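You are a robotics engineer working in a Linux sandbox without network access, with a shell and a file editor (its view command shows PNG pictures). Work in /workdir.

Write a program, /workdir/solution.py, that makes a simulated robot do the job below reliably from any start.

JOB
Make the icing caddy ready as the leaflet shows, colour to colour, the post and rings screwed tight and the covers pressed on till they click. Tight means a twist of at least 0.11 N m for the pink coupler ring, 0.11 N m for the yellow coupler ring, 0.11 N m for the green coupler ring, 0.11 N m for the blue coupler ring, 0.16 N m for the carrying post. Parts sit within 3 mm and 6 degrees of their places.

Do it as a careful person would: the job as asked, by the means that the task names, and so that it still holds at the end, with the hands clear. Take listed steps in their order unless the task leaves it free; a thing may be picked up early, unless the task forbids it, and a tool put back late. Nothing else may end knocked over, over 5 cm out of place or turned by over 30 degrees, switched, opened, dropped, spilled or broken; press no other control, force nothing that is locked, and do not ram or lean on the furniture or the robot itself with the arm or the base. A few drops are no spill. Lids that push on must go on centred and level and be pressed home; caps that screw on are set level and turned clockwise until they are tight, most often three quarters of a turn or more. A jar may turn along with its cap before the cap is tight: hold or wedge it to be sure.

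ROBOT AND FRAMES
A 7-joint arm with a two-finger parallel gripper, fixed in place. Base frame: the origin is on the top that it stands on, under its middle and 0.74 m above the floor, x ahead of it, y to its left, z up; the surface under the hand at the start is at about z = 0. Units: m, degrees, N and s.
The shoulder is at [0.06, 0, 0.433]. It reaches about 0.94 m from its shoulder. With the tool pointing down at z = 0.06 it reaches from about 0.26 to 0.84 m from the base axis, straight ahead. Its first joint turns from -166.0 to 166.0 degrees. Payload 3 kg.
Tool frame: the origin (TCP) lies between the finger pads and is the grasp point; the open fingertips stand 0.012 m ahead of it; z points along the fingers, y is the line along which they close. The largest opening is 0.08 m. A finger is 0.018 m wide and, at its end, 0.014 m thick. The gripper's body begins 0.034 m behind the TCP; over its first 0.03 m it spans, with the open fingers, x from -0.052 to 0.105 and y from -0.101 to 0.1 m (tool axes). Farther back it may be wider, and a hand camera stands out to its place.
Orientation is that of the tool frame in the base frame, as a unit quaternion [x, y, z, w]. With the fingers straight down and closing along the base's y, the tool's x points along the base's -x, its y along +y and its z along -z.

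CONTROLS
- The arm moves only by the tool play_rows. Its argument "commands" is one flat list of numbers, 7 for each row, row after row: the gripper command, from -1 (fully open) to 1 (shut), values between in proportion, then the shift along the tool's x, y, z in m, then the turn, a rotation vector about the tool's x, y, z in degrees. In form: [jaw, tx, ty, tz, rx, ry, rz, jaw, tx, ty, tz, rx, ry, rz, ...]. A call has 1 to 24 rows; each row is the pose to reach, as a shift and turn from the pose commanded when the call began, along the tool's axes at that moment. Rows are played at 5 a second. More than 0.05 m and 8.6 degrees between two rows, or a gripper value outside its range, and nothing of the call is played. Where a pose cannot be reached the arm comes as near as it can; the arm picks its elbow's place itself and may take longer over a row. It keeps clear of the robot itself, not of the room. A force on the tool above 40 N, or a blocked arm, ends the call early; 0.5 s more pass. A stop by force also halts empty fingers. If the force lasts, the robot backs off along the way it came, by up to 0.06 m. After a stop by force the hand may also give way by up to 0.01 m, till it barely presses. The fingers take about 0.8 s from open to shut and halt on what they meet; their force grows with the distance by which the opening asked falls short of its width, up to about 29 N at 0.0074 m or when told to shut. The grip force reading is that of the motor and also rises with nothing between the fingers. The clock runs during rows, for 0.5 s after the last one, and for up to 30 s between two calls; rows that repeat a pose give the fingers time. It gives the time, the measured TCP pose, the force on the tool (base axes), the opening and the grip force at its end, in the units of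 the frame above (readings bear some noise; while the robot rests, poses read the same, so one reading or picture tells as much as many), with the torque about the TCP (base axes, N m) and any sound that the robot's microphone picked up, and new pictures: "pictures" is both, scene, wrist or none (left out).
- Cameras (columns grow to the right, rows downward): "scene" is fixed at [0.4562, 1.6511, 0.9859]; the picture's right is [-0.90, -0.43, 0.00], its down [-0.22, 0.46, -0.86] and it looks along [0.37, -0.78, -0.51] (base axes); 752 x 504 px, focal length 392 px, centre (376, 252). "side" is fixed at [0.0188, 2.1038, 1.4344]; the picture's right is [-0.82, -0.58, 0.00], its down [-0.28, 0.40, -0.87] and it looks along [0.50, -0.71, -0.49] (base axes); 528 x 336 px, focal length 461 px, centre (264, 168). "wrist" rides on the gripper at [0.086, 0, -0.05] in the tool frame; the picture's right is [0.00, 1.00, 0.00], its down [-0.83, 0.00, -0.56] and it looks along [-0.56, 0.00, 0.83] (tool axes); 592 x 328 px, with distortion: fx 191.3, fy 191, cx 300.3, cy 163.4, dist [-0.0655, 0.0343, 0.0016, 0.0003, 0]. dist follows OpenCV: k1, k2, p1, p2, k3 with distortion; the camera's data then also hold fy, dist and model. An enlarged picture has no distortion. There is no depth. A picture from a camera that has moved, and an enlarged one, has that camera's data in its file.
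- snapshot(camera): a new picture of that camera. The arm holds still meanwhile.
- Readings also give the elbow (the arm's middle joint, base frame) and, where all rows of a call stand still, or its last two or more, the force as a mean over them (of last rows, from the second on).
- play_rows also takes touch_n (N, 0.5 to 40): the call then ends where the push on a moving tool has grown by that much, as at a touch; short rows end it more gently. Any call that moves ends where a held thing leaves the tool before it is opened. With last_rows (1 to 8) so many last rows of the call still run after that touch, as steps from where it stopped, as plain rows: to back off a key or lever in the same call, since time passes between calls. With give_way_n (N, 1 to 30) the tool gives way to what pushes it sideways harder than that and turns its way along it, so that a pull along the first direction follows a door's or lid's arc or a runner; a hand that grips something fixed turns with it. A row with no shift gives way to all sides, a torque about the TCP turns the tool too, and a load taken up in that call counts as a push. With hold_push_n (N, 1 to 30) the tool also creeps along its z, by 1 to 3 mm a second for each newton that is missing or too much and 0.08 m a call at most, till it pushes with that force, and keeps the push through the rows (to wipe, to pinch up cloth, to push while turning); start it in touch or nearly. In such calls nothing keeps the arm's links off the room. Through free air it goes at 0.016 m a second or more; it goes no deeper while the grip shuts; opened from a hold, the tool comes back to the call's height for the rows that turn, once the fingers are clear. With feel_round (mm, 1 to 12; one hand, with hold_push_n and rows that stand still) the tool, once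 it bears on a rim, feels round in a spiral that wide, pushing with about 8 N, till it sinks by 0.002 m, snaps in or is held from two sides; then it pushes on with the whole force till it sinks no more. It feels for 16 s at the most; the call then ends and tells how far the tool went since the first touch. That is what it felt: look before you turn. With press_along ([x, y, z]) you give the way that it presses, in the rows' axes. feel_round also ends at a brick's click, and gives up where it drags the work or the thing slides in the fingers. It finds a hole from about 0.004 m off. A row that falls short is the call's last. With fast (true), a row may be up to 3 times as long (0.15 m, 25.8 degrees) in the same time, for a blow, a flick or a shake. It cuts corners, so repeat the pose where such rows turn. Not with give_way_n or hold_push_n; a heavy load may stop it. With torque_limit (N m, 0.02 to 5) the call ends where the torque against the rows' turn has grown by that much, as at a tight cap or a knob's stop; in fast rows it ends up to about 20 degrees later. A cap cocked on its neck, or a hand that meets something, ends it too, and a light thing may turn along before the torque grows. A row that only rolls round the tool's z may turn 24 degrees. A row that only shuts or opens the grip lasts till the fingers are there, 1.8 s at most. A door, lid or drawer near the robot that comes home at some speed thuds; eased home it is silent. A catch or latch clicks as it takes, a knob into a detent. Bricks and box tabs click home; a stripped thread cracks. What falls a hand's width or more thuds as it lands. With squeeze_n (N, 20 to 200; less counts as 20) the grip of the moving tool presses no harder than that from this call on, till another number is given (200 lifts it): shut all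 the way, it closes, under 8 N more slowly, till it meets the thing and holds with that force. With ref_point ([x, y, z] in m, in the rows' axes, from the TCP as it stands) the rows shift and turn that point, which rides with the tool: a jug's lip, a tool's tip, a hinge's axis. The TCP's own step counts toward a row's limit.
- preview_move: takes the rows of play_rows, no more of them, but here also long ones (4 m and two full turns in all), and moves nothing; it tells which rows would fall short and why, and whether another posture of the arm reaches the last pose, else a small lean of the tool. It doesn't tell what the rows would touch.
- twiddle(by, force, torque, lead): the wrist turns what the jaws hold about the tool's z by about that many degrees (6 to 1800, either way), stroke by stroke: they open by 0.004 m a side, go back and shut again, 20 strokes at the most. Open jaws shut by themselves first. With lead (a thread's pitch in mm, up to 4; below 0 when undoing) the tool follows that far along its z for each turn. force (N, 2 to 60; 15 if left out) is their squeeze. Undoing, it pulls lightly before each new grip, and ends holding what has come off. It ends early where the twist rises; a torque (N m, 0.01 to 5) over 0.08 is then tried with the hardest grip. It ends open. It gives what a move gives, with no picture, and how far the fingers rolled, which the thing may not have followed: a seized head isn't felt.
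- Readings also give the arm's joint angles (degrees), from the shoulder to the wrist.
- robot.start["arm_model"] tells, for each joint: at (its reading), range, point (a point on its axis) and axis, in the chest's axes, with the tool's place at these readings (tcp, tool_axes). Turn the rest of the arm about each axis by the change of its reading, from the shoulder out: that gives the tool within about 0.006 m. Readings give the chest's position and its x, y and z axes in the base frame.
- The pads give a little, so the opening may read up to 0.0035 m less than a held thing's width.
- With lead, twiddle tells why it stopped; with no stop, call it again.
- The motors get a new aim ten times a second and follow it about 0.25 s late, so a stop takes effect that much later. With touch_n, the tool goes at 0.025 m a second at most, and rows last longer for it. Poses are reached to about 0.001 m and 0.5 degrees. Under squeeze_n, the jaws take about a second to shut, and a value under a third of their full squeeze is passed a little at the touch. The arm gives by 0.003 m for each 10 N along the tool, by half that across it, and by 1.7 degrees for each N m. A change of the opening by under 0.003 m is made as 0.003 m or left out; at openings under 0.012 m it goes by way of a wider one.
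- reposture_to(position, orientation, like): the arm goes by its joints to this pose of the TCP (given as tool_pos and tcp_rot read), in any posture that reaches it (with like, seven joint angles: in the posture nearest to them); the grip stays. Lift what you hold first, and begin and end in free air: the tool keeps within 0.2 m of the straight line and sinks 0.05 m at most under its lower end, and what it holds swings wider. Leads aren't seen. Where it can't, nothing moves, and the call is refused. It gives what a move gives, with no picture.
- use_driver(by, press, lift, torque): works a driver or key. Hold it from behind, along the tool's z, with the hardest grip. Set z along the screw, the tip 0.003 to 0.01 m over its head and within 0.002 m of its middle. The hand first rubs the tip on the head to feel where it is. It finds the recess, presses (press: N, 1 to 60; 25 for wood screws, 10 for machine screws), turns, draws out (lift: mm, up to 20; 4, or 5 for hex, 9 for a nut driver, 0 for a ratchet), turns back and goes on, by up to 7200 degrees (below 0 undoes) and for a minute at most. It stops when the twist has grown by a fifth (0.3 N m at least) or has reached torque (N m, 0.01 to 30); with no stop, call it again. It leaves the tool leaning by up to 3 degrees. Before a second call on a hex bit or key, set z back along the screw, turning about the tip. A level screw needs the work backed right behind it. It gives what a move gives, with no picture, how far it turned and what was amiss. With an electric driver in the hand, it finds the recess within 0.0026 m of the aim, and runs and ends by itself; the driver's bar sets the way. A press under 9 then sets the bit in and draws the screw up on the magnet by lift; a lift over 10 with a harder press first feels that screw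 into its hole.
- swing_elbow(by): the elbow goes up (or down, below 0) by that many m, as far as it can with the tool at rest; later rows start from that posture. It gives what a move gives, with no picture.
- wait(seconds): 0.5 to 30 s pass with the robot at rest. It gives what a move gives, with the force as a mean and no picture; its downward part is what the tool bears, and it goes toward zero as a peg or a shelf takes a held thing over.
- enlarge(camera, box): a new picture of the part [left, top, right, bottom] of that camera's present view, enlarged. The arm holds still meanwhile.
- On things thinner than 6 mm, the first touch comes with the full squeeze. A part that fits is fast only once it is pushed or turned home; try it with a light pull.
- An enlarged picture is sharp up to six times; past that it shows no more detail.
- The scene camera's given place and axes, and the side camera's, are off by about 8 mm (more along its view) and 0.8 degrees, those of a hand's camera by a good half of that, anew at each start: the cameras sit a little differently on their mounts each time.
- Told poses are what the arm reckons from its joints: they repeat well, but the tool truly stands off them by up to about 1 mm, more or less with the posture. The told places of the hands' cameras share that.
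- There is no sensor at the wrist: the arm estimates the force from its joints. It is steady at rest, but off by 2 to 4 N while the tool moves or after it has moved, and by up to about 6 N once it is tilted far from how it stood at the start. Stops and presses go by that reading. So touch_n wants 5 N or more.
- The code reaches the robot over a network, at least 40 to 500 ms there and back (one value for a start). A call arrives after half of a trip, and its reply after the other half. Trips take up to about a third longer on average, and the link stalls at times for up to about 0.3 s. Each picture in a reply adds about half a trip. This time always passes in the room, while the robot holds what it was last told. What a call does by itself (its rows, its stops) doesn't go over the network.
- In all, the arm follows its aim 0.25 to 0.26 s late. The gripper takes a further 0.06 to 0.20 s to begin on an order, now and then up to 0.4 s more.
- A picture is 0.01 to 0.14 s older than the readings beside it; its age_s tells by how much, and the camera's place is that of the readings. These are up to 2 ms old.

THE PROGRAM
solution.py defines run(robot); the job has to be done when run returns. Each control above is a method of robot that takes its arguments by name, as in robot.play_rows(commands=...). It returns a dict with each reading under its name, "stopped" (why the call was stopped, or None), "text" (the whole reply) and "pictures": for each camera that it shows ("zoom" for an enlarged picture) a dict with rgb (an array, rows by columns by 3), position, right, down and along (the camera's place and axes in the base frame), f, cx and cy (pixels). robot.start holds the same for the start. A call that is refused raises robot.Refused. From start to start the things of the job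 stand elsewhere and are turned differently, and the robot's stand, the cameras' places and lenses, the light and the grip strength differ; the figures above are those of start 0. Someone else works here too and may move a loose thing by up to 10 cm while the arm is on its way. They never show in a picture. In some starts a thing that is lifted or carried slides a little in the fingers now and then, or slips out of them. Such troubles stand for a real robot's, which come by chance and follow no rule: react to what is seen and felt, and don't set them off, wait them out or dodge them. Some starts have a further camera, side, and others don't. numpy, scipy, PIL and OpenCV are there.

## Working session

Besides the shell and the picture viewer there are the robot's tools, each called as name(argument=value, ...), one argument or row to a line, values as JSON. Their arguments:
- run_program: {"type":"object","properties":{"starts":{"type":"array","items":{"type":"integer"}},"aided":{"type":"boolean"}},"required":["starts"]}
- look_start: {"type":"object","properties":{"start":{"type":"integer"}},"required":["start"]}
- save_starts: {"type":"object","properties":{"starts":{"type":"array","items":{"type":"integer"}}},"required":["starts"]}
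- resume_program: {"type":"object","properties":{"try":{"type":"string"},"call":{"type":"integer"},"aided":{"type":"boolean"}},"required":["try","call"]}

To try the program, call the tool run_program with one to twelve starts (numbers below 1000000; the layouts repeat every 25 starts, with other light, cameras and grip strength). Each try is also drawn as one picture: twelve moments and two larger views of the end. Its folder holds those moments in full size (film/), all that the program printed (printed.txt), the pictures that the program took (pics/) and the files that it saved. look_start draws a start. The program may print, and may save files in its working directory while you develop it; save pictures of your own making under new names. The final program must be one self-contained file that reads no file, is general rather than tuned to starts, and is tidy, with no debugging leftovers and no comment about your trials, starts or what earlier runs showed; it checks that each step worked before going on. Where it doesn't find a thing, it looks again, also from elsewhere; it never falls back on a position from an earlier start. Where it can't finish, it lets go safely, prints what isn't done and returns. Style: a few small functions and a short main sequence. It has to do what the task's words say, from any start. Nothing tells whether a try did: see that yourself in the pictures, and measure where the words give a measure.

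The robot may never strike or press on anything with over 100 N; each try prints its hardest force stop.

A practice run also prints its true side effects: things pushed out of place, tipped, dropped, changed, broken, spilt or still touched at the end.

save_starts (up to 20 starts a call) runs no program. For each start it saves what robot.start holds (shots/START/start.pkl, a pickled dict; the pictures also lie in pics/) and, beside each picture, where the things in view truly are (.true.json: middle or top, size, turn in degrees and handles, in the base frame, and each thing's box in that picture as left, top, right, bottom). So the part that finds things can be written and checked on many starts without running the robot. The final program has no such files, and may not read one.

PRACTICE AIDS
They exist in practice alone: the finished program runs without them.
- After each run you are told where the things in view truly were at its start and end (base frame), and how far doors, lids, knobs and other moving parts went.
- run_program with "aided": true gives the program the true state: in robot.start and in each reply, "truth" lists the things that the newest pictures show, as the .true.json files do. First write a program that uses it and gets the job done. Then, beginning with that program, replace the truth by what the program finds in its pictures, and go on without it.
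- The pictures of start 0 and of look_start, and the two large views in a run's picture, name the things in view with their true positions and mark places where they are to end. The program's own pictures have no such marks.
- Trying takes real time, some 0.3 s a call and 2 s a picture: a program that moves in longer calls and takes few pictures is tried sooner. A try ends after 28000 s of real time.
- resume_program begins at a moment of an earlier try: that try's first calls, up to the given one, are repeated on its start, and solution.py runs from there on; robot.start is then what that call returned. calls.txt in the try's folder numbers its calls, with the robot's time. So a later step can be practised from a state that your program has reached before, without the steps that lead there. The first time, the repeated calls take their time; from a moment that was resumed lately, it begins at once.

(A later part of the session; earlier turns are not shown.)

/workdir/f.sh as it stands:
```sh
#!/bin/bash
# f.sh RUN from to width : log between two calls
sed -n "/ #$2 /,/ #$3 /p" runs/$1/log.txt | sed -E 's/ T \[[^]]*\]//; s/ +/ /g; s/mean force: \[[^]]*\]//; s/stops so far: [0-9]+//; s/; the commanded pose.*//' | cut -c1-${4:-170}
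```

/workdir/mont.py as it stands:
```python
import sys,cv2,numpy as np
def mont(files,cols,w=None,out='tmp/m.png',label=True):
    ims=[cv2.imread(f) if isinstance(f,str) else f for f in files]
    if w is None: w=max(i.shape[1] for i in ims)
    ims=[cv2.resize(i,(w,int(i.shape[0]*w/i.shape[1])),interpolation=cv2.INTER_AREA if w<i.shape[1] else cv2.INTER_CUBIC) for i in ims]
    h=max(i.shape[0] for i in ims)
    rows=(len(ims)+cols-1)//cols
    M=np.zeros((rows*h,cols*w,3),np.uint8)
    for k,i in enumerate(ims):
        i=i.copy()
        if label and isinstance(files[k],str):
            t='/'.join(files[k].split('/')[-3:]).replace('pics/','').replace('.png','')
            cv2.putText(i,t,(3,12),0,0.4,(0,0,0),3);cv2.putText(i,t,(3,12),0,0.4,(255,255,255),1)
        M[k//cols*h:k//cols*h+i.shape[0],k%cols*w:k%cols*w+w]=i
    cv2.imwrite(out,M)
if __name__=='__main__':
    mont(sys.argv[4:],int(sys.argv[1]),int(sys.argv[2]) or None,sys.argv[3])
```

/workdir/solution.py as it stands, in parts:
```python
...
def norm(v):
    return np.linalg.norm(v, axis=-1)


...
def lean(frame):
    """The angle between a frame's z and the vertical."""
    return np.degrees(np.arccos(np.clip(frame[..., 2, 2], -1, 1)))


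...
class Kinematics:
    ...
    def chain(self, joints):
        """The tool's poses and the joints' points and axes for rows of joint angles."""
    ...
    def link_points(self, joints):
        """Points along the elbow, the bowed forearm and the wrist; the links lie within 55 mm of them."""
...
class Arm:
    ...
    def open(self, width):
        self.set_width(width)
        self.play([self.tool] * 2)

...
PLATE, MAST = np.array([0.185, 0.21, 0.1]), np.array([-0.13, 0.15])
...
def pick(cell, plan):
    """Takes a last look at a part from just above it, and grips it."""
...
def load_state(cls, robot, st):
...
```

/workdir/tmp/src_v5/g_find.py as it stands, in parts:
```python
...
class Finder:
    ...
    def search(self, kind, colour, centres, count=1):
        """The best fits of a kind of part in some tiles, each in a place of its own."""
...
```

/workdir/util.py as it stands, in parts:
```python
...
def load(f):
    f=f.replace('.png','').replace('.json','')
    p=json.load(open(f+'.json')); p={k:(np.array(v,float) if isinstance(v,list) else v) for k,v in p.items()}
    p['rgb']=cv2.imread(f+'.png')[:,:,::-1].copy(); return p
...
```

```bash
cd /workdir; sed -n '183,222p;238,256p' runs/025_start11/log.txt | sed -E 's/ T \[[^]]*\]//; s/ +/ /g; s/mean force: \[[^]]*\]//; s/stops so far: [0-9]+(, the hardest at [0-9]+ N)?//; s/; the commanded pose.*//' | cut -c1-230 | grep -v "pic$"; ls runs/025_start11/film
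```

```text
 498 grip green bottle 0.601 25.7 [ 0.03 -0.46 0.12] [-0. -0.01 -0.16]
 500 #129 play 3r j1.00 [-8.9 -1.5 20.5] [ 0.3 0. -0.3] -> t352.2 [-108.2 459.9 33. ] F [-0.7, 0.3, -2.7] w42.6 q [101 43 9 125 72 16 37] 
 503 #130 play 8r j1.00 [-3.7 0.1 8.8] [-0.3 0. -0.1] {'touch_n': 7} -> t354.4 [-108.4 459.8 24.7] F [-0.3, -1.7, -0.1] w42.6 q [100 45 10 124 74 15 34] stopped in row 8: the force on the tool changed by as much as was asked
 505 #131 play 7r j-0.40 [ 19.4 0.4 -46.1] [ 0. -0. 0.] -> t356.6 [-108.3 459.6 74.4] F [1.0, 1.3, -0.2] w55.5 q [102 36 8 130 69 18 42] 
 505 STATE 131
 505 options green bottle green 0.006 [np.float64(5.8)]
 505 PLAN green bottle green 5.81 45 0.044 0.056 [-0.14 0.46 0.02] 90
 510 #132 play 24r j-0.40 [100. -41.1 -37. ] [ 43.5 2.7 -102.1] -> t362.5 [-185.6 417.9 147.1] F [1.4, -1.6, -1.9] w55.5 q [114 30 5 121 2 53 5] 
 511 #133 play 16r j-0.40 [-24.1 -45.8 -11.2] [ 40.5 19.4 -55.8] -> t364.1 [-178.2 417.7 146.8] F [0.1, -1.5, -0.8] w55.5 q [112 32 9 119 -12 58 -1]  | stopped in row 6: the arm was blocked (arm near the robot's body)
 511 TROUBLE the arm was stopped on its way (stopped in row 6: the arm was blocked (arm near the robot's body)
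 511 STATE 133
 512 #134 play 7r j-0.39 [ 23.4 -0.5 -44.2] [ 0. -0. 0.] -> t366.1 [-178.2 417.4 196.6] F [0.3, -1.6, -1.6] w55.5 q [111 25 11 120 -10 64 -2]  | 
 516 #135 play 12r j-0.39 [ 77.9 92.6 -153.6] [ 16.3 -15.1 -46.6] -> t370.5 [-251.3 358.1 368.3] F [0.3, -1.8, -1.1] w55.5 q [ 42 32 99 129 -40 74 -18]  | 
 518 #137 play 8r j-0.39 [ -20. -129.5 8.5] [-0.1 9.9 -0.1] -> t373.1 [-269.6 487.3 354.9] F [-0.5, -2.3, -0.9] w55.5 q [ 76 38 66 100 -47 87 -25]  | 
 521 #139 play 7r j-0.39 [74.9 69.8 29.3] [ 0. -0.1 0.1] -> t375.5 [-189.3 417.9 355.9] F [1.5, -0.2, -0.6] w55.5 q [ 45 24 87 124 -40 77 -27]  | 
 522 STATE 140
 522 options green bottle green 0.006 [np.float64(5.8)]
 522 PLAN green bottle green 5.81 45 0.044 0.056 [-0.14 0.46 0.02] 90
 525 #141 play 13r j-0.40 [-42.6 -41.3 207.1] [ 0.3 23.3 -0.7] -> t379.5 [-151.5 459.1 148.8] F [1.1, -2.2, 0.6] w55.5 q [ 86 48 44 111 -64 86 -14]  | 
 525 #142 reposture_to {} REFUSED it found no way there; nothing moved
 526 #143 swin {'by': 0.3} -> t381.0 [-151.6 458.8 148.3] F [0.3, -2.5, -0.3] w55.5 q [102 40 26 112 -53 76 -19] out of reach, approached as far as the arm can: row 1 | 
 527 #144 play 4r j-0.40 [-44.9 -1.3 44. ] [0.3 0.1 0.3] -> t382.4 [-152.3 460. 84.9] F [1.2, -2.3, -1.6] w55.5 q [104 48 23 108 -57 73 -15]  | 
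 527 refit green bottle 0.73 38 [ 0.19 -0.16 0. ] [ 0. 0.01 -0.34]
 528 #146 play 3r j-0.40 [-17.3 0.6 17.3] [-0.5 -0.4 0.2] -> t383.9 [-152.1 459.4 60.3] F [0.7, -1.8, -2.2] w55.5 q [104 52 23 106 -58 72 -14]  | 
 530 #147 play 3r j-0.40 [-21. -0.2 21.1] [0.1 0.2 0.1] {'touch_n': 9} -> t386.1 [-152.2 459.6 31.2] F [0.6, -3.7, -0.1] w55.5 q [105 56 21 104 -59 71 -13]  | 
 532 #148 play 2r j1.00 [-0. 0. 0.] [-0. 0. -0.] -> t387.9 [-152.2 459.7 31.3] F [0.7, -4.4, 1.0] w42.6 q [105 56 21 104 -60 71 -13]  | 
 540 #149 play 24r j1.00 [235.8 133.8 117.1] [-29.7 8.3 107.4] -> t393.4 [ 98.7 327.5 115. ] F [1.2, -0.7, -3.4] w42.6 q [ 86 21 4 149 -43 42 69] 
 547 #150 play 16r j1.00 [-113.4 -154.3 65.3] [ -7.2 -26.9 69.1] -> t398.7 [294.4 347.6 133.7] F [1.5, -1.6, -1.6] w42.6 q [ -27 99 68 154 -149 115 119] out of reach, approached as far as the arm can: row 14 (row 14: joint 2, 7 at
 547 #151 reposture_to {} REFUSED it found no way there; nothing moved
 548 #152 swin {'by': 0.3} -> t399.8 [294.4 347.6 133.7] F [1.5, -1.6, -1.6] w42.6 q [ -27 99 68 154 -149 115 119] out of reach, approached as far as the arm can: row 1 | 
 549 #153 play 3r j1.00 [ 4.5 1.1 11.6] [-0.5 -1.1 2.9] -> t400.6 [297. 347.3 131.1] F [-0.2, -1.0, -1.8] w42.6 q [ -27 98 68 154 -150 114 119] out of reach, approached as far as the arm can: row 1 (row 1: joint 2, 7 at its end (1
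 550 #154 play 3r j1.00 [4.6 1.3 7.9] [ 0. -1.1 2.6] -> t401.4 [299.2 347.3 131.1] F [1.0, -2.7, -1.5] w42.6 q [ -28 99 68 154 -150 115 119] out of reach, approached as far as the arm can: row 1 (row 1: joint 2, 7 at its end (1 is
 551 #155 play 3r j1.00 [6.2 1.3 6.4] [-0. -0.8 1.9] -> t402.2 [299. 346.9 129. ] F [-0.3, -1.5, -1.8] w42.6 q [ -28 99 68 154 -151 114 119] out of reach, approached as far as the arm can: row 1 (row 1: joint 2, 7 at its end (1 is
 551 TROUBLE the arm fell short of a pose (None)
 551 STATE 155
 553 #156 play 3r j1.00 [-13.9 -0.6 -14.3] [ 0. 0. -0.] -> t403.4 [299.6 345.9 148.4] F [-0.1, -2.7, -3.7] w42.6 q [ -28 98 70 156 -148 115 118]  | the forearm leant on something, up to 13 N | 
 587 PLAN green bottle green 7.81 45 0.044 0.056 [-0.14 0.46 0.02] 90
 592 #170 play 12r j-0.40 [-67.4 0.7 197.1] [ 0.6 23. -0.9] -> t437.0 [-152.3 459.5 148.9] F [0.9, -2.5, -3.5] w55.5 q [ 87 46 43 112 -64 84 -14]  | 
 592 #171 reposture_to {} REFUSED it found no way there; nothing moved
 593 #172 swin {'by': 0.3} -> t438.5 [-151.7 459.8 148.4] F [0.8, -1.9, -2.7] w55.5 q [104 39 24 113 -52 74 -19] out of reach, approached as far as the arm can: row 1 | 
 594 #173 play 4r j-0.40 [-44.6 0.6 44.3] [-0.2 -0. -0. ] -> t439.9 [-152.2 459.4 85.3] F [1.6, -3.1, -1.5] w55.5 q [105 48 22 109 -56 72 -16]  | 
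 595 refit green bottle 0.715 36.2 [0.2 0.22 0. ] [-0. 0.01 -0.09]
 596 #175 play 3r j-0.40 [-17.2 -0.1 17.9] [-0.3 -0. 0.1] -> t441.3 [-151.7 459.5 60. ] F [1.3, -1.3, -1.5] w55.5 q [106 51 21 106 -57 71 -15]  | 
 597 #176 play 3r j-0.40 [-20.8 -0.3 21. ] [ 0.5 0.2 -0. ] {'touch_n': 9} -> t443.5 [-151.7 459.6 31. ] F [1.9, -3.6, -1.4] w55.5 q [107 55 20 104 -58 70 -14]  | 
 600 #177 play 2r j1.00 [-0. 0. 0.] [-0. 0. -0.] -> t445.4 [-151.8 459.7 31.1] F [1.8, -3.8, -1.6] w42.6 q [107 55 20 104 -58 70 -14]  | 
 608 #178 play 24r j1.00 [233.7 132.1 121.7] [-29.4 7.9 109.2] -> t450.9 [102.1 331.5 110.5] F [2.3, -3.3, -2.7] w42.6 q [ 89 22 1 148 -44 40 70] 
 616 #179 play 16r j1.00 [-109.3 -154. 62.9] [ -7. -26.2 68.3] -> t456.2 [294.6 347.7 133.9] F [0.9, -0.3, -3.7] w42.6 q [ -27 99 68 155 -150 115 119] out of reach, approached as far as the arm can: row 14 (row 14: joint 2, 7 at i
 616 #180 reposture_to {} REFUSED it found no way there; nothing moved
 617 #181 swin {'by': 0.3} -> t457.3 [294.4 347.6 133.7] F [0.9, -0.2, -3.9] w42.6 q [ -27 99 68 155 -149 115 119] out of reach, approached as far as the arm can: row 1 | 
 618 #182 play 3r j1.00 [ 4.5 1. 11.6] [-0.1 -1.1 2.8] -> t458.1 [295.7 347.5 133.2] F [-0.2, -0.5, -4.9] w42.6 q [ -27 98 68 154 -150 115 119] out of reach, approached as far as the arm can: row 1 (row 1: joint 2, 7 at its end (1
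 619 #183 play 3r j1.00 [ 5.1 1.1 10.3] [-0.1 -1.1 2.8] -> t458.8 [296.6 347.1 131.1] F [0.4, -2.6, -2.8] w42.6 q [ -27 98 68 154 -150 114 119] out of reach, approached as far as the arm can: row 1 (row 1: joint 2, 7 at its end (1
 620 #184 play 3r j1.00 [4.3 1.4 8.2] [ 0.2 -1. 2.5] -> t459.6 [297.9 347. 130.9] F [0.7, -2.9, -2.9] w42.6 q [ -28 98 68 154 -150 114 119] out of reach, approached as far as the arm can: row 1 (row 1: joint 2, 7 at its end (1 is 
 620 TROUBLE the arm fell short of a pose (None)
 620 STATE 184
00_0s.png
01_38s.png
02_75s.png
03_155s.png
04_233s.png
05_331s.png
06_466s.png
07_650s.png
08_894s.png
09_1049s.png
10_1226s.png
11_1403s.png
```

```bash
cd /workdir; grep -n "leant\|passed its limit" runs/02[345]_*/log.txt | sed -E 's/ T \[[^]]*\]//; s/ +/ /g; s/mean force: \[[^]]*\]//; s/; the commanded pose.*//' | cut -c1-290; cat > tmp/d3.py <<'E'
import sys,pickle; sys.path.insert(0,'.')
import solution
from solution import *
solution.dbg=lambda *a:None
cell=load_state(Cell,None,pickle.load(open('runs/025_start11/state_0155.pkl','rb'))); W=cell.world
p=cell.plan; K=cell.arm.kinematics
way=np.linspace(p.pick.joints,p.put.joints,9); T,P,A=K.chain(way)
for q,t,pp in zip(way,T,P): print(q.round(),t[:3,3],pp[5],round(180-lean(t)))
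E
python3 tmp/d3.py; python3 mont.py 2 600 tmp/a.png runs/025_start11/film/05_331s.png runs/025_start11/film/06_466s.png
```

```text
runs/025_start11/log.txt:218: 550 #154 play 3r j1.00 [4.6 1.3 7.9] [ 0. -1.1 2.6] -> t401.4 [299.2 347.3 131.1] F [1.0, -2.7, -1.5] w42.6 q [ -28 99 68 154 -150 115 119] out of reach, approached as far as the arm can: row 1 (row 1: joint 2, 7 at its end (1 is at the shoulder); short by 0.0
runs/025_start11/log.txt:219: 551 #155 play 3r j1.00 [6.2 1.3 6.4] [-0. -0.8 1.9] -> t402.2 [299. 346.9 129. ] F [-0.3, -1.5, -1.8] w42.6 q [ -28 99 68 154 -151 114 119] out of reach, approached as far as the arm can: row 1 (row 1: joint 2, 7 at its end (1 is at the shoulder); short by 0.0
runs/025_start11/log.txt:222: 553 #156 play 3r j1.00 [-13.9 -0.6 -14.3] [ 0. 0. -0.] -> t403.4 [299.6 345.9 148.4] F [-0.1, -2.7, -3.7] w42.6 q [ -28 98 70 156 -148 115 118]  | the forearm leant on something, up to 13 N | stops so far: 1
runs/025_start11/log.txt:249: 616 #179 play 16r j1.00 [-109.3 -154. 62.9] [ -7. -26.2 68.3] -> t456.2 [294.6 347.7 133.9] F [0.9, -0.3, -3.7] w42.6 q [ -27 99 68 155 -150 115 119] out of reach, approached as far as the arm can: row 14 (row 14: joint 2, 7 at its end (1 is at the shoulder); 
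runs/025_start11/log.txt:297: 714 #217 repo {} -> t534.4 [478.4 239.5 131.3] F [0.2, 0.6, 1.8] w37.5 q [ 71 36 -40 129 46 43 24] stops so far: 2, the hardest at 50 N | stopped: the force on the tool passed its limit at 50 N (the readings are from after the stop)
[126.  53.  -1. 105. -42.  59. -21.] [-0.15  0.46  0.03] [-0.24  0.43  0.23] 45
[127.  54.  -6. 111. -33.  50.  -9.] [-0.11  0.43 -0.  ] [-0.19  0.42  0.21] 41
[127.  55. -11. 116. -24.  41.   3.] [-0.07  0.41 -0.03] [-0.14  0.4   0.19] 39
[128.  56. -16. 122. -15.  32.  15.] [-0.02  0.39 -0.04] [-0.08  0.39  0.17] 36
[129.  58. -21. 127.  -6.  23.  28.] [ 0.04  0.39 -0.05] [-0.03  0.37  0.17] 33
[130.  59. -27. 133.   3.  14.  40.] [ 0.1   0.38 -0.04] [0.02 0.34 0.17] 32
[131.  60. -32. 138.  12.   5.  52.] [ 0.17  0.38 -0.01] [0.06 0.32 0.18] 32
[132.  62. -37. 144.  21.  -4.  64.] [0.23 0.37 0.03] [0.1  0.29 0.2 ] 37
[132.  63. -42. 150.  30. -13.  76.] [0.3  0.35 0.08] [0.14 0.26 0.22] 45
```

View /workdir/tmp/a.png

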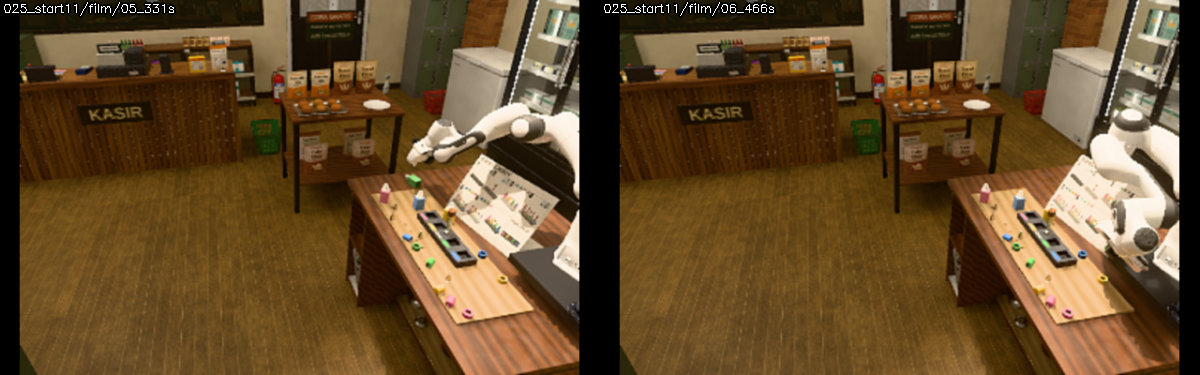

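```bash
cd /workdir; ./f.sh 025_start11 208 222 200 | grep -v "pic$"; for r in 023_start4 023_start5 024_start1 024_start3 025_start6 025_start12 025_start11; do echo $r $(grep -c " repo" runs/$r/log.txt) $(grep -c " swin" runs/$r/log.txt); done; grep -h " repo" runs/02[345]_start{4,5,1,3,6,12}/log.txt 2>/dev/null -B1 | sed -E 's/ [TF] \[[^]]*\]//g; s/ +/ /g; s/mean force: \[[^]]*\]//; s/stops so far: [0-9]+//' | cut -c1-150 | head -40
```

```text
 685 #208 play 6r j1.00 [ 0.9 -13.7 -7.6] [ 6.9 -3.2 -15.9] -> t510.1 [-144.2 464.4 83.3] F [1.5, -2.4, -4.7] w42.6 q [ 69 74 49 85 -28 92 -142]  | 
 689 #209 repo {} -> t512.3 [-144.2 464.5 83.3] F [0.6, -2.0, -4.7] w42.6 q [ 104 57 4 86 10 87 -167] 
 689 grip green bottle 0.747 15.6 [ 0.16 -0.4 -0.15] [-2.47 0.08 -0.02]
 692 #211 play 3r j1.00 [16.4 -0.5 12. ] [0.3 2.3 0.5] -> t513.7 [-144.5 464.8 63.2] F [1.1, -2.9, -3.8] w42.6 q [ 104 58 5 87 10 83 -167]  | 
 695 #212 play 8r j1.00 [ 7.2 -0.3 5.7] [-0.1 0.3 -0.3] {'touch_n': 7} -> t516.1 [-145.3 465.5 55.6] F [0.8, -1.5, -3.1] w42.6 q [ 104 59 5 86 10 83 -167]  | stopped in row 8: the force on the tool ch
 697 #213 play 7r j-0.40 [-38.4 0.1 -32. ] [-0. 0. -0.] -> t518.3 [-144.9 465.4 105.5] F [2.3, 0.7, -3.8] w55.5 q [ 103 53 6 90 10 85 -166]  | 
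 697 STATE 213
 698 options yellow bottle yellow 0.006 [np.float64(1.9)]
 698 PLAN yellow bottle yellow 1.92 -7.5 0.025 0.037 [0.49 0.27 0.06] 0.00837
 704 #214 play 24r j0.07 [-20.3 269.5 -78.1] [ 33. -3.4 104.5] -> t524.6 [124.3 510.4 171.8] F [0.3, 0.0, -1.1] w37.5 q [ 98 36 -21 108 26 72 -93] 
 709 #215 play 24r j0.07 [331.2 5.8 -21. ] [ 6.5 -32.2 127.6] -> t530.0 [421.9 363. 159.6] F [0.5, 0.8, -0.9] w37.5 q [ 93 40 -50 122 51 54 -13] 
 711 #216 play 11r j0.07 [ -28.5 -115.1 -14.2] [-4.7 -7.1 46. ] -> t532.8 [490.9 266.1 159.1] F [0.2, -1.5, -0.1] w37.5 q [ 90 44 -58 127 62 50 14]  | 
 714 #217 repo {} -> t534.4 [478.4 239.5 131.3] F [0.2, 0.6, 1.8] w37.5 q [ 71 36 -40 129 46 43 24] , the hardest at 50 N | stopped: the force on the tool passed its limit at 50 N (the readings are fr
 716 #218 play 4r j0.07 [ 6.7 26.5 -29.5] [-4.8 -3.3 -3.3] -> t535.8 [491.2 266.2 158.8] F [1.5, -0.8, -0.7] w37.5 q [ 73 32 -40 129 45 39 24]  | , the hardest at 50 N
 717 refit yellow bottle 0.718 50.6 [-0.25 -0.77 0.01] [ 0.01 0. -5.79]
 718 #220 play 3r j0.07 [-3.5 -1.1 24.6] [-1. 0.1 5.6] -> t537.2 [490.5 264.7 133.5] F [0.0, -0.6, -0.4] w37.5 q [ 71 35 -37 128 51 37 25]  | , the hardest at 50 N
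 720 #221 play 3r j0.07 [-4.1 0.5 29.2] [-0.1 -0.1 0. ] {'touch_n': 9} -> t539.4 [490.8 265. 103.9] F [0.9, -2.1, -0.5] w37.5 q [ 68 39 -33 126 54 35 22]  | , the hardest at 50 N
 722 #222 play 2r j1.00 [-0. -0. 0.] [ 0. -0. -0.] -> t540.8 [491. 265.1 104.5] F [1.8, -1.8, -1.4] w24.3 q [ 68 39 -33 126 54 35 22]  | , the hardest at 50 N
023_start4 15 0
023_start5 12 0
024_start1 17 0
024_start3 8 0
025_start6 14 0
025_start12 11 0
025_start11 25 7
 299 #96 play 22r j-0.10 [ -90.8 -211.2 11. ] [-15.5 2.9 107.1] -> t247.1 [633. 302.3 146.1] w44.1 q [ 58 46 -33 106 65 37 86] 
 301 #97 repo {} -> t248.8 [632.9 302.3 146.7] w44.1 q [ 28 39 0 110 33 23 103] 
--
 341 #110 play 16r j-0.10 [ 13.3 -0.3 -55.6] [ 0.5 -46.3 0.3] -> t279.8 [592.2 83. 148.9] w43.5 q [ -46 43 46 128 14 25 -110] 
 343 #111 repo {} -> t282.0 [591.7 83.3 149. ] w43.5 q [ 0 30 2 124 58 42 -138] 
--
 627 #177 play 10r j1.00 [-120.7 42.1 -88.2] [23.8 22.2 17.7] -> t441.5 [319.2 459.3 249.1] w42.6 q [ 59 33 20 108 -55 91 -29] 
 629 #178 repo {} -> t442.9 [319.3 459.3 249.2] w42.6 q [ 75 31 1 109 -48 85 -33] 
--
 764 #225 play 17r j0.20 [ 184.3 -211.6 19.4] [ 3.8 4.9 -78.1] -> t536.6 [544.5 529.3 143.6] w32.3 q [ 23 56 31 86 -39 43 -143] 
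 766 #226 repo {} -> t538.3 [543.9 529.5 144.3] w32.3 q [ 46 50 2 89 -4 36 -162] 
--
 866 #266 play 21r j0.20 [-129.3 25.4 -4.1] [ 0.3 -4.6 -100.8] -> t622.3 [417.2 613. 142. ] w32.3 q [ 41 54 24 85 -27 47 -127] 
 868 #267 repo {} -> t623.7 [417. 612.5 142.1] w32.3 q [ 58 51 3 86 -3 44 -140] 
--
 903 #281 play 17r j0.20 [-30.8 -95.9 1. ] [-0.3 0. 80.1] -> t653.3 [591.8 217.3 142.1] w32.5 q [ 65 43 -41 118 48 37 51] 
 905 #282 repo {} -> t655.3 [592.3 217.5 142.1] w32.5 q [ 23 33 -1 121 0 27 82] 
--
 976 #311 play 17r j-0.18 [ 47.1 104.5 36.3] [ -0.8 1.1 -60.7] -> t709.0 [247.2 625. 142. ] w47.1 q [ 55 44 19 101 -22 38 42] 
 977 #312 repo {} -> t710.4 [246.9 625.6 142.4] w47.1 q [ 74 42 0 102 0 36 28] 
--
 1114 #342 play 21r j-0.18 [-207.5 -367.8 32. ] [ 4.4 6.8 -68.2] -> t788.9 [319.1 715.3 143.3] w46.5 q [ 47 63 33 74 -42 47 -148] 
 1115 #343 repo {} -> t790.6 [318.9 715.5 143.2] w46.5 q [ 70 57 1 76 -3 40 -166] 
--
 1143 #351 play 6r j1.00 [ 2.6 -29.1 19.4] [-0. 0.4 17.8] -> t809.7 [405.7 373.4 192.3] w33.8 q [ 97 30 -49 130 46 42 28] 
 1148 #352 repo {} -> t812.0 [405.9 373. 192.5] w33.8 q [ 46 19 0 133 12 32 51] 
--
 1378 #400 play 9r j-0.18 [-15.9 -48.1 8.4] [ 1.9 1.5 -37.6] -> t918.6 [255.9 765.2 145.6] w47.3 q [ 50 68 38 70 -52 43 -153] 
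 1379 #401 repo {} -> t920.6 [255.7 764.9 145.6] w47.3 q [ 74 59 3 73 -5 33 -174] 
--
 1400 #408 play 12r j1.00 [75.5 97. -2.5] [-6.7 6.9 52.8] -> t935.8 [321.4 457.1 192.5] w34.0 q [103 32 -41 121 18 49 -40] 
 1403 #409 repo {} -> t937.9 [321.6 457.5 193. ] w34.0 q [ 61 25 1 121 -10 48 -20] 
--
 1598 #453 play 17r j-0.18 [-281.3 -142.7 34.3] [ -0.1 0.1 -51. ] -> t1035.8 [127.8 704.8 142.2] w47.3 q [ 59 57 32 84 -36 50 -102] 
 1599 #454 repo {} -> t1037.5 [128.4 705.1 142. ] w47.3 q [ 82 51 3 86 -3 44 -120] 
--
 1622 #461 play 22r j1.00 [108.3 -52.5 -79.4] [ 0.1 -0.2 104.7] -> t1053.9 [265. 512.2 192.1] w34.0 q [116 34 -46 124 41 38 56] 
 1626 #462 repo {} -> t1056.1 [264.8 512.1 192.3] w34.0 q [ 68 23 0 127 0 30 83] 
--
 1654 #471 play 1r j-0.10 [-0.1 -0. 0. ] [ 0.1 -0.2 0.2] -> t1077.8 [265.1 512.5 188.8] w43.9 q [ 23 33 44 124 -38 37 -131] 
```

```bash
cd /workdir; cat > tmp/d4.py <<'E'
import re,glob,numpy as np
for f in sorted(glob.glob('runs/01[89]*/log.txt')+glob.glob('runs/02*/log.txt')):
    Q=[(l.split()[1],np.array(m[1].split(),int)) for l in open(f) if (m:=re.search(r' q \[([^]]*)\]',l))]
    if len(Q)<100: continue
    q=np.array([x[1] for x in Q]); print(f[5:16],len(q),'q1',q[:,0].min(),q[:,0].max(),'|q3|',np.abs(q[:,2]).max(),'q4',q[:,3].max(),'|q5|',np.abs(q[:,4]).max(),'q6<10:',(q[:,5]<10).sum(),Q[q[:,5].argmin()])
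E
python3 tmp/d4.py
```

```text
018_start0/ 401 q1 -11 115 |q3| 65 q4 148 |q5| 114 q6<10: 29 ('#444', array([  11,   62,   46,  137,   34,  -18, -115]))
020_start6/ 170 q1 -16 116 |q3| 64 q4 144 |q5| 94 q6<10: 6 ('#81', array([  -2,   52,   57,  131,   30,   -4, -100]))
020_start9/ 422 q1 -18 110 |q3| 74 q4 152 |q5| 79 q6<10: 19 ('#475', array([103,  57, -59, 143, -16, -12,  96]))
021_start4/ 625 q1 -30 106 |q3| 61 q4 153 |q5| 91 q6<10: 8 ('#66', array([ 44,  39,   0, 145,   1,  -4, -88]))
021_start7/ 172 q1 -32 97 |q3| 53 q4 148 |q5| 81 q6<10: 1 ('#68', array([  -6,   80,   13,   55,  -28,    9, -167]))
022_start7/ 462 q1 -30 100 |q3| 72 q4 152 |q5| 92 q6<10: 28 ('#512', array([ 74,  39, -25, 131,  82, -27, -14]))
023_start4/ 510 q1 -46 116 |q3| 49 q4 152 |q5| 91 q6<10: 10 ('#256', array([ 53,  40,   1, 143,  12,  -3,  -1]))
023_start5/ 399 q1 -78 71 |q3| 67 q4 159 |q5| 82 q6<10: 38 ('#410', array([   6,   55,   -2,  122,  -18,  -28, -176]))
024_start1/ 879 q1 -19 111 |q3| 62 q4 147 |q5| 82 q6<10: 22 ('#938', array([106,  59, -55, 143,  10, -11,  77]))
024_start3/ 443 q1 1 121 |q3| 41 q4 152 |q5| 100 q6<10: 25 ('#183', array([ 38,  42,  11, 142,  28, -13, -39]))
025_start11 498 q1 -28 116 |q3| 99 q4 170 |q5| 151 q6<10: 45 ('#596', array([ 49,  59,  35, 133,   6, -19, -73]))
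025_start12 428 q1 -28 76 |q3| 56 q4 159 |q5| 117 q6<10: 26 ('#500', array([ 17,  61,  46, 135,  33, -13, -87]))
025_start6/ 420 q1 -7 128 |q3| 66 q4 145 |q5| 164 q6<10: 15 ('#502', array([  54,   42,   18,   90,  164,  -32, -179]))
```

```bash
cd /workdir; cat > tmp/d5.py <<'E'
import sys,pickle,re,glob; sys.path.insert(0,'.')
from solution import *
cell=load_state(Cell,None,pickle.load(open('runs/025_start11/state_0155.pkl','rb'))); K=cell.arm.kinematics
for f in sorted(glob.glob('runs/01[89]*/log.txt')+glob.glob('runs/02*/log.txt')):
    Q=[(l.split()[1],np.array(m[1].split(),float),'blocked' in l) for l in open(f) if (m:=re.search(r' q \[([^]]*)\]',l))]
    if not Q: continue
    q=np.array([x[1] for x in Q]); P=K.link_points(q); d=norm(P[...,:2]-MAST); i=d.min(1).argmin()
    print(f[5:16],Q[i][0],Q[i][1],d[i].min().round(3),d[i].argmin(),P[i,d[i].argmin()],[(x[0],d[k].min().round(3)) for k,x in enumerate(Q) if x[2]])
E
python3 tmp/d5.py; python3 mont.py 3 420 tmp/a.png shots/11/pics/*side.png shots/6/pics/*scene.png shots/3/pics/*scene.png shots/0/pics/*side.png shots/9/pics/*scene.png shots/10/pics/*scene.png
```

```text
018_start0/ #382 [ 14. -14.  46. 142. -14.  54. -67.] 0.124 13 [-0.03  0.08  0.73] [('#217', np.float64(0.46))]
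019_start1/ #21 [ 51.  -5.  18. 138.  34.  42.  89.] 0.163 13 [0.02 0.08 0.74] []
019_start10 #21 [ 96.  19.  -5. 112.  46.  33. 101.] 0.122 13 [-0.01  0.18  0.69] []
019_start11 #22 [161. -18. -40. 143. -26.  70.  -8.] 0.062 4 [-0.12  0.21  0.61] []
019_start12 #43 [ 70.  -1.  13. 130. -19.  66. -42.] 0.154 13 [0.01 0.08 0.74] []
019_start2/ #20 [ 46.  -4.  22. 138.  33.  42.  90.] 0.164 13 [0.02 0.08 0.74] []
019_start3/ #21 [ 91.  19.   1. 113.  43.  32. 102.] 0.129 13 [-0.    0.18  0.69] []
019_start4/ #21 [ 98.  19.  -8. 112.  47.  34. 100.] 0.12 13 [-0.01  0.18  0.69] []
019_start5/ #20 [ 28.  -6.  -2. 141.  31.  40.  93.] 0.222 13 [0.08 0.07 0.74] []
019_start6/ #22 [ 80.   5.   3. 124.  26.  56.  67.] 0.149 13 [0.02 0.12 0.73] []
019_start7/ #45 [ 63.   1.  12. 128. -21.  64. -48.] 0.164 13 [0.03 0.1  0.73] []
019_start8/ #20 [ 54. -13.  18. 147.  37.  41.  89.] 0.161 13 [-0.01  0.04  0.74] []
019_start9/ #20 [ 65.  -5.   4. 139.  32.  42.  90.] 0.17 13 [0.02 0.07 0.74] []
020_start6/ #69 [111.  45.   8.  94. -42.  55.   7.] 0.085 13 [-0.1   0.23  0.59] []
020_start9/ #54 [103.  43. -16. 121.  36.  20.  57.] 0.151 13 [-0.04  0.27  0.58] []
021_start4/ #21 [ 98.  19.  -8. 112.  47.  34. 100.] 0.12 13 [-0.01  0.18  0.69] []
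021_start7/ #174 [  0. -12.  49. 141. -17.  49. -76.] 0.142 13 [0.   0.1  0.73] [('#71', np.float64(0.517))]
022_start7/ #195 [ 79.  27.   0. 129.  12.  30.  37.] 0.188 13 [0.04 0.22 0.66] []
023_start4/ #21 [ 97.  19.  -6. 112.  46.  33. 101.] 0.12 13 [-0.01  0.18  0.69] []
023_start5/ #20 [ 28.  -7.  -2. 141.  31.  40.  93.] 0.218 13 [0.07 0.07 0.74] []
024_start1/ #21 [ 51.  -5.  17. 138.  33.  42.  90.] 0.165 13 [0.02 0.08 0.74] []
024_start3/ #516 [121.  50. -37. 108. -72.  22. -44.] 0.119 13 [-0.1   0.26  0.54] []
024_start6/ #65 [108.  38.  18.  75. -29.  83. -49.] 0.066 13 [-0.09  0.2   0.63] []
025_start11 #22 [ 79. -47.  24. 167.  34.  61.  78.] 0.044 4 [-0.09  0.15  0.63] [('#133', np.float64(0.051))]
025_start12 #19 [ 62. -12.   9. 147.  35.  40.  91.] 0.17 13 [-0.    0.04  0.74] []
025_start2/ #21 [ 46.  -4.  23. 138.  33.  42.  90.] 0.163 13 [0.02 0.08 0.74] []
025_start6/ #56 [108.  37.  17.  76. -29.  82. -49.] 0.065 13 [-0.09  0.2   0.63] []
```

View /workdir/tmp/a.png

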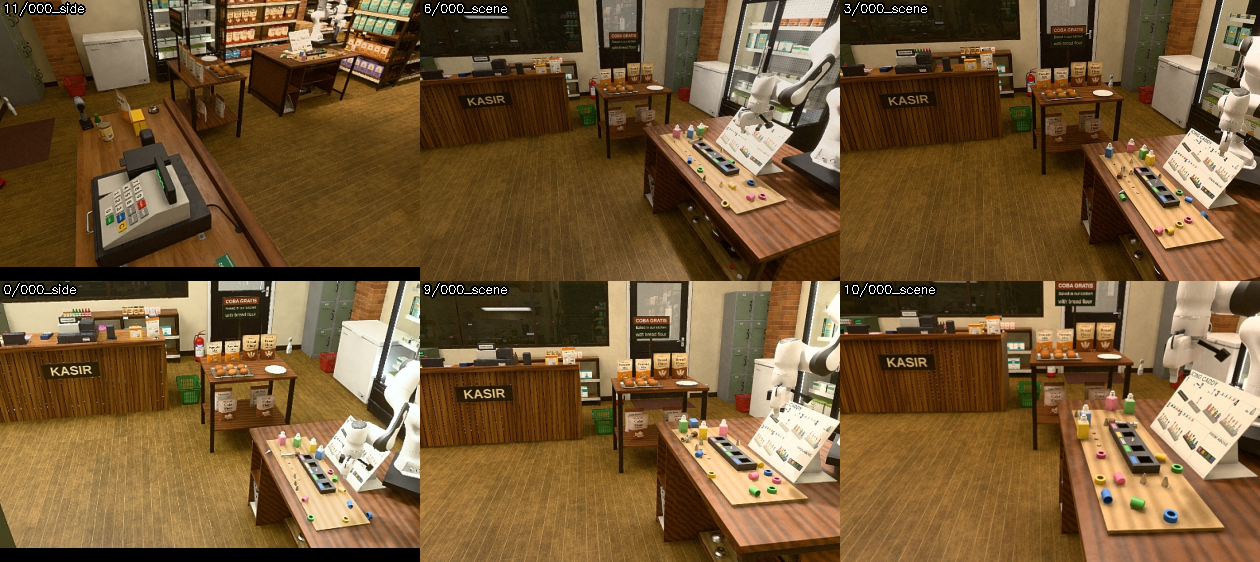

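```bash
cd /workdir; ./f.sh 025_start11 17 30 190 | grep -v "pic$"; grep -h "blocked" runs/0*/log.txt | sed -E 's/ [TF] \[[^]]*\]//g; s/ +/ /g; s/mean force: \[[^]]*\]//; s/stops so far: [0-9]+//; s/; the commanded pose.*//' | cut -c1-220
```

```text
 31 #18 play 24r j-1.00 [-16.2 -0.8 -37.4] [ -5.1 -6.1 115.1] -> t37.6 [324.3 403.4 399.6] F [1.8, -1.2, -0.7] w80.1 q [ 55 -7 5 131 -9 60 -62] 
 35 #19 play 23r j-1.00 [-1. 21.5 -0.7] [ -4.5 6.5 111.6] -> t42.8 [305.9 391.4 400.2] F [0.6, -2.2, -1.5] w80.1 q [ 47 -7 12 130 -5 67 48] 
 36 #20 play 3r j-1.00 [-2. 7.1 35.6] [ 0. -0.1 0.3] -> t44.0 [306.4 391.4 363.7] F [0.7, -1.7, -1.0] w80.1 q [ 47 -5 13 133 -5 62 49] 
 38 calibrated 0.93 [-4.75 4.27 1.51 -1.29] [-1.13 -1.55 4.73] [0.08 0.49 0.09] [365.65 348.5 47.71]
 43 #22 play 15r j-1.00 [352. -21.4 15.9] [-12.5 10.6 12.1] -> t50.8 [-30.1 286.5 365.9] F [2.1, -0.4, 0.1] w80.1 q [ 79 -47 24 167 34 61 78] 
 44 #23 play 3r j-1.00 [ 1.1 0.7 -1.7] [0.1 0.4 0.1] -> t52.0 [-30.9 287. 368. ] F [1.9, 0.0, 0.7] w80.1 q [ 79 -47 24 167 34 61 78] 
 46 #25 play 7r j-1.00 [-97.9 100. -8.7] [0.1 9.8 0.1] -> t54.4 [ 66.6 387.2 355.6] F [-0.1, -1.0, -0.8] w80.1 q [ 68 -20 13 151 31 57 60] 
 49 #27 play 7r j-1.00 [-101.5 -100. -41. ] [-0.1 0.2 0.1] -> t56.8 [176. 288.2 355.9] F [-1.3, -0.7, 0.5] w80.1 q [ 58 -30 0 159 20 65 47] 
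 51 #29 play 7r j-1.00 [-101.9 99.8 -41.9] [-0.2 -0. -0.3] -> t59.3 [286.5 387.5 356.1] F [1.1, -1.3, 0.4] w80.1 q [ 56 -4 -2 134 19 65 43] 
 787 #217 play 7r j1.00 [-4.6 -0.2 7.5] [-0.2 0.2 -0.2] {'touch_n': 7} -> t604.8 [695.8 38.2 38.1] w18.4 q [ 31 61 -25 94 -11 37 -64] the forearm leant on something, up to 25 N |  | stopped in row 5: the arm was blocked
 239 #71 play 3r j0.20 [-18.1 -0.5 23.4] [-0. 0.2 -0. ] {'touch_n': 9} -> t195.5 [910. 48.8 38. ] w32.3 q [ -5 93 16 38 -26 13 -173] the forearm leant on something, up to 24 N |  | stopped in row 2: the arm was blocked (
 511 #133 play 16r j-0.40 [-24.1 -45.8 -11.2] [ 40.5 19.4 -55.8] -> t364.1 [-178.2 417.7 146.8] w55.5 q [112 32 9 119 -12 58 -1]  | stopped in row 6: the arm was blocked (arm near the robot's body)
 511 TROUBLE the arm was stopped on its way (stopped in row 6: the arm was blocked (arm near the robot's body)
```

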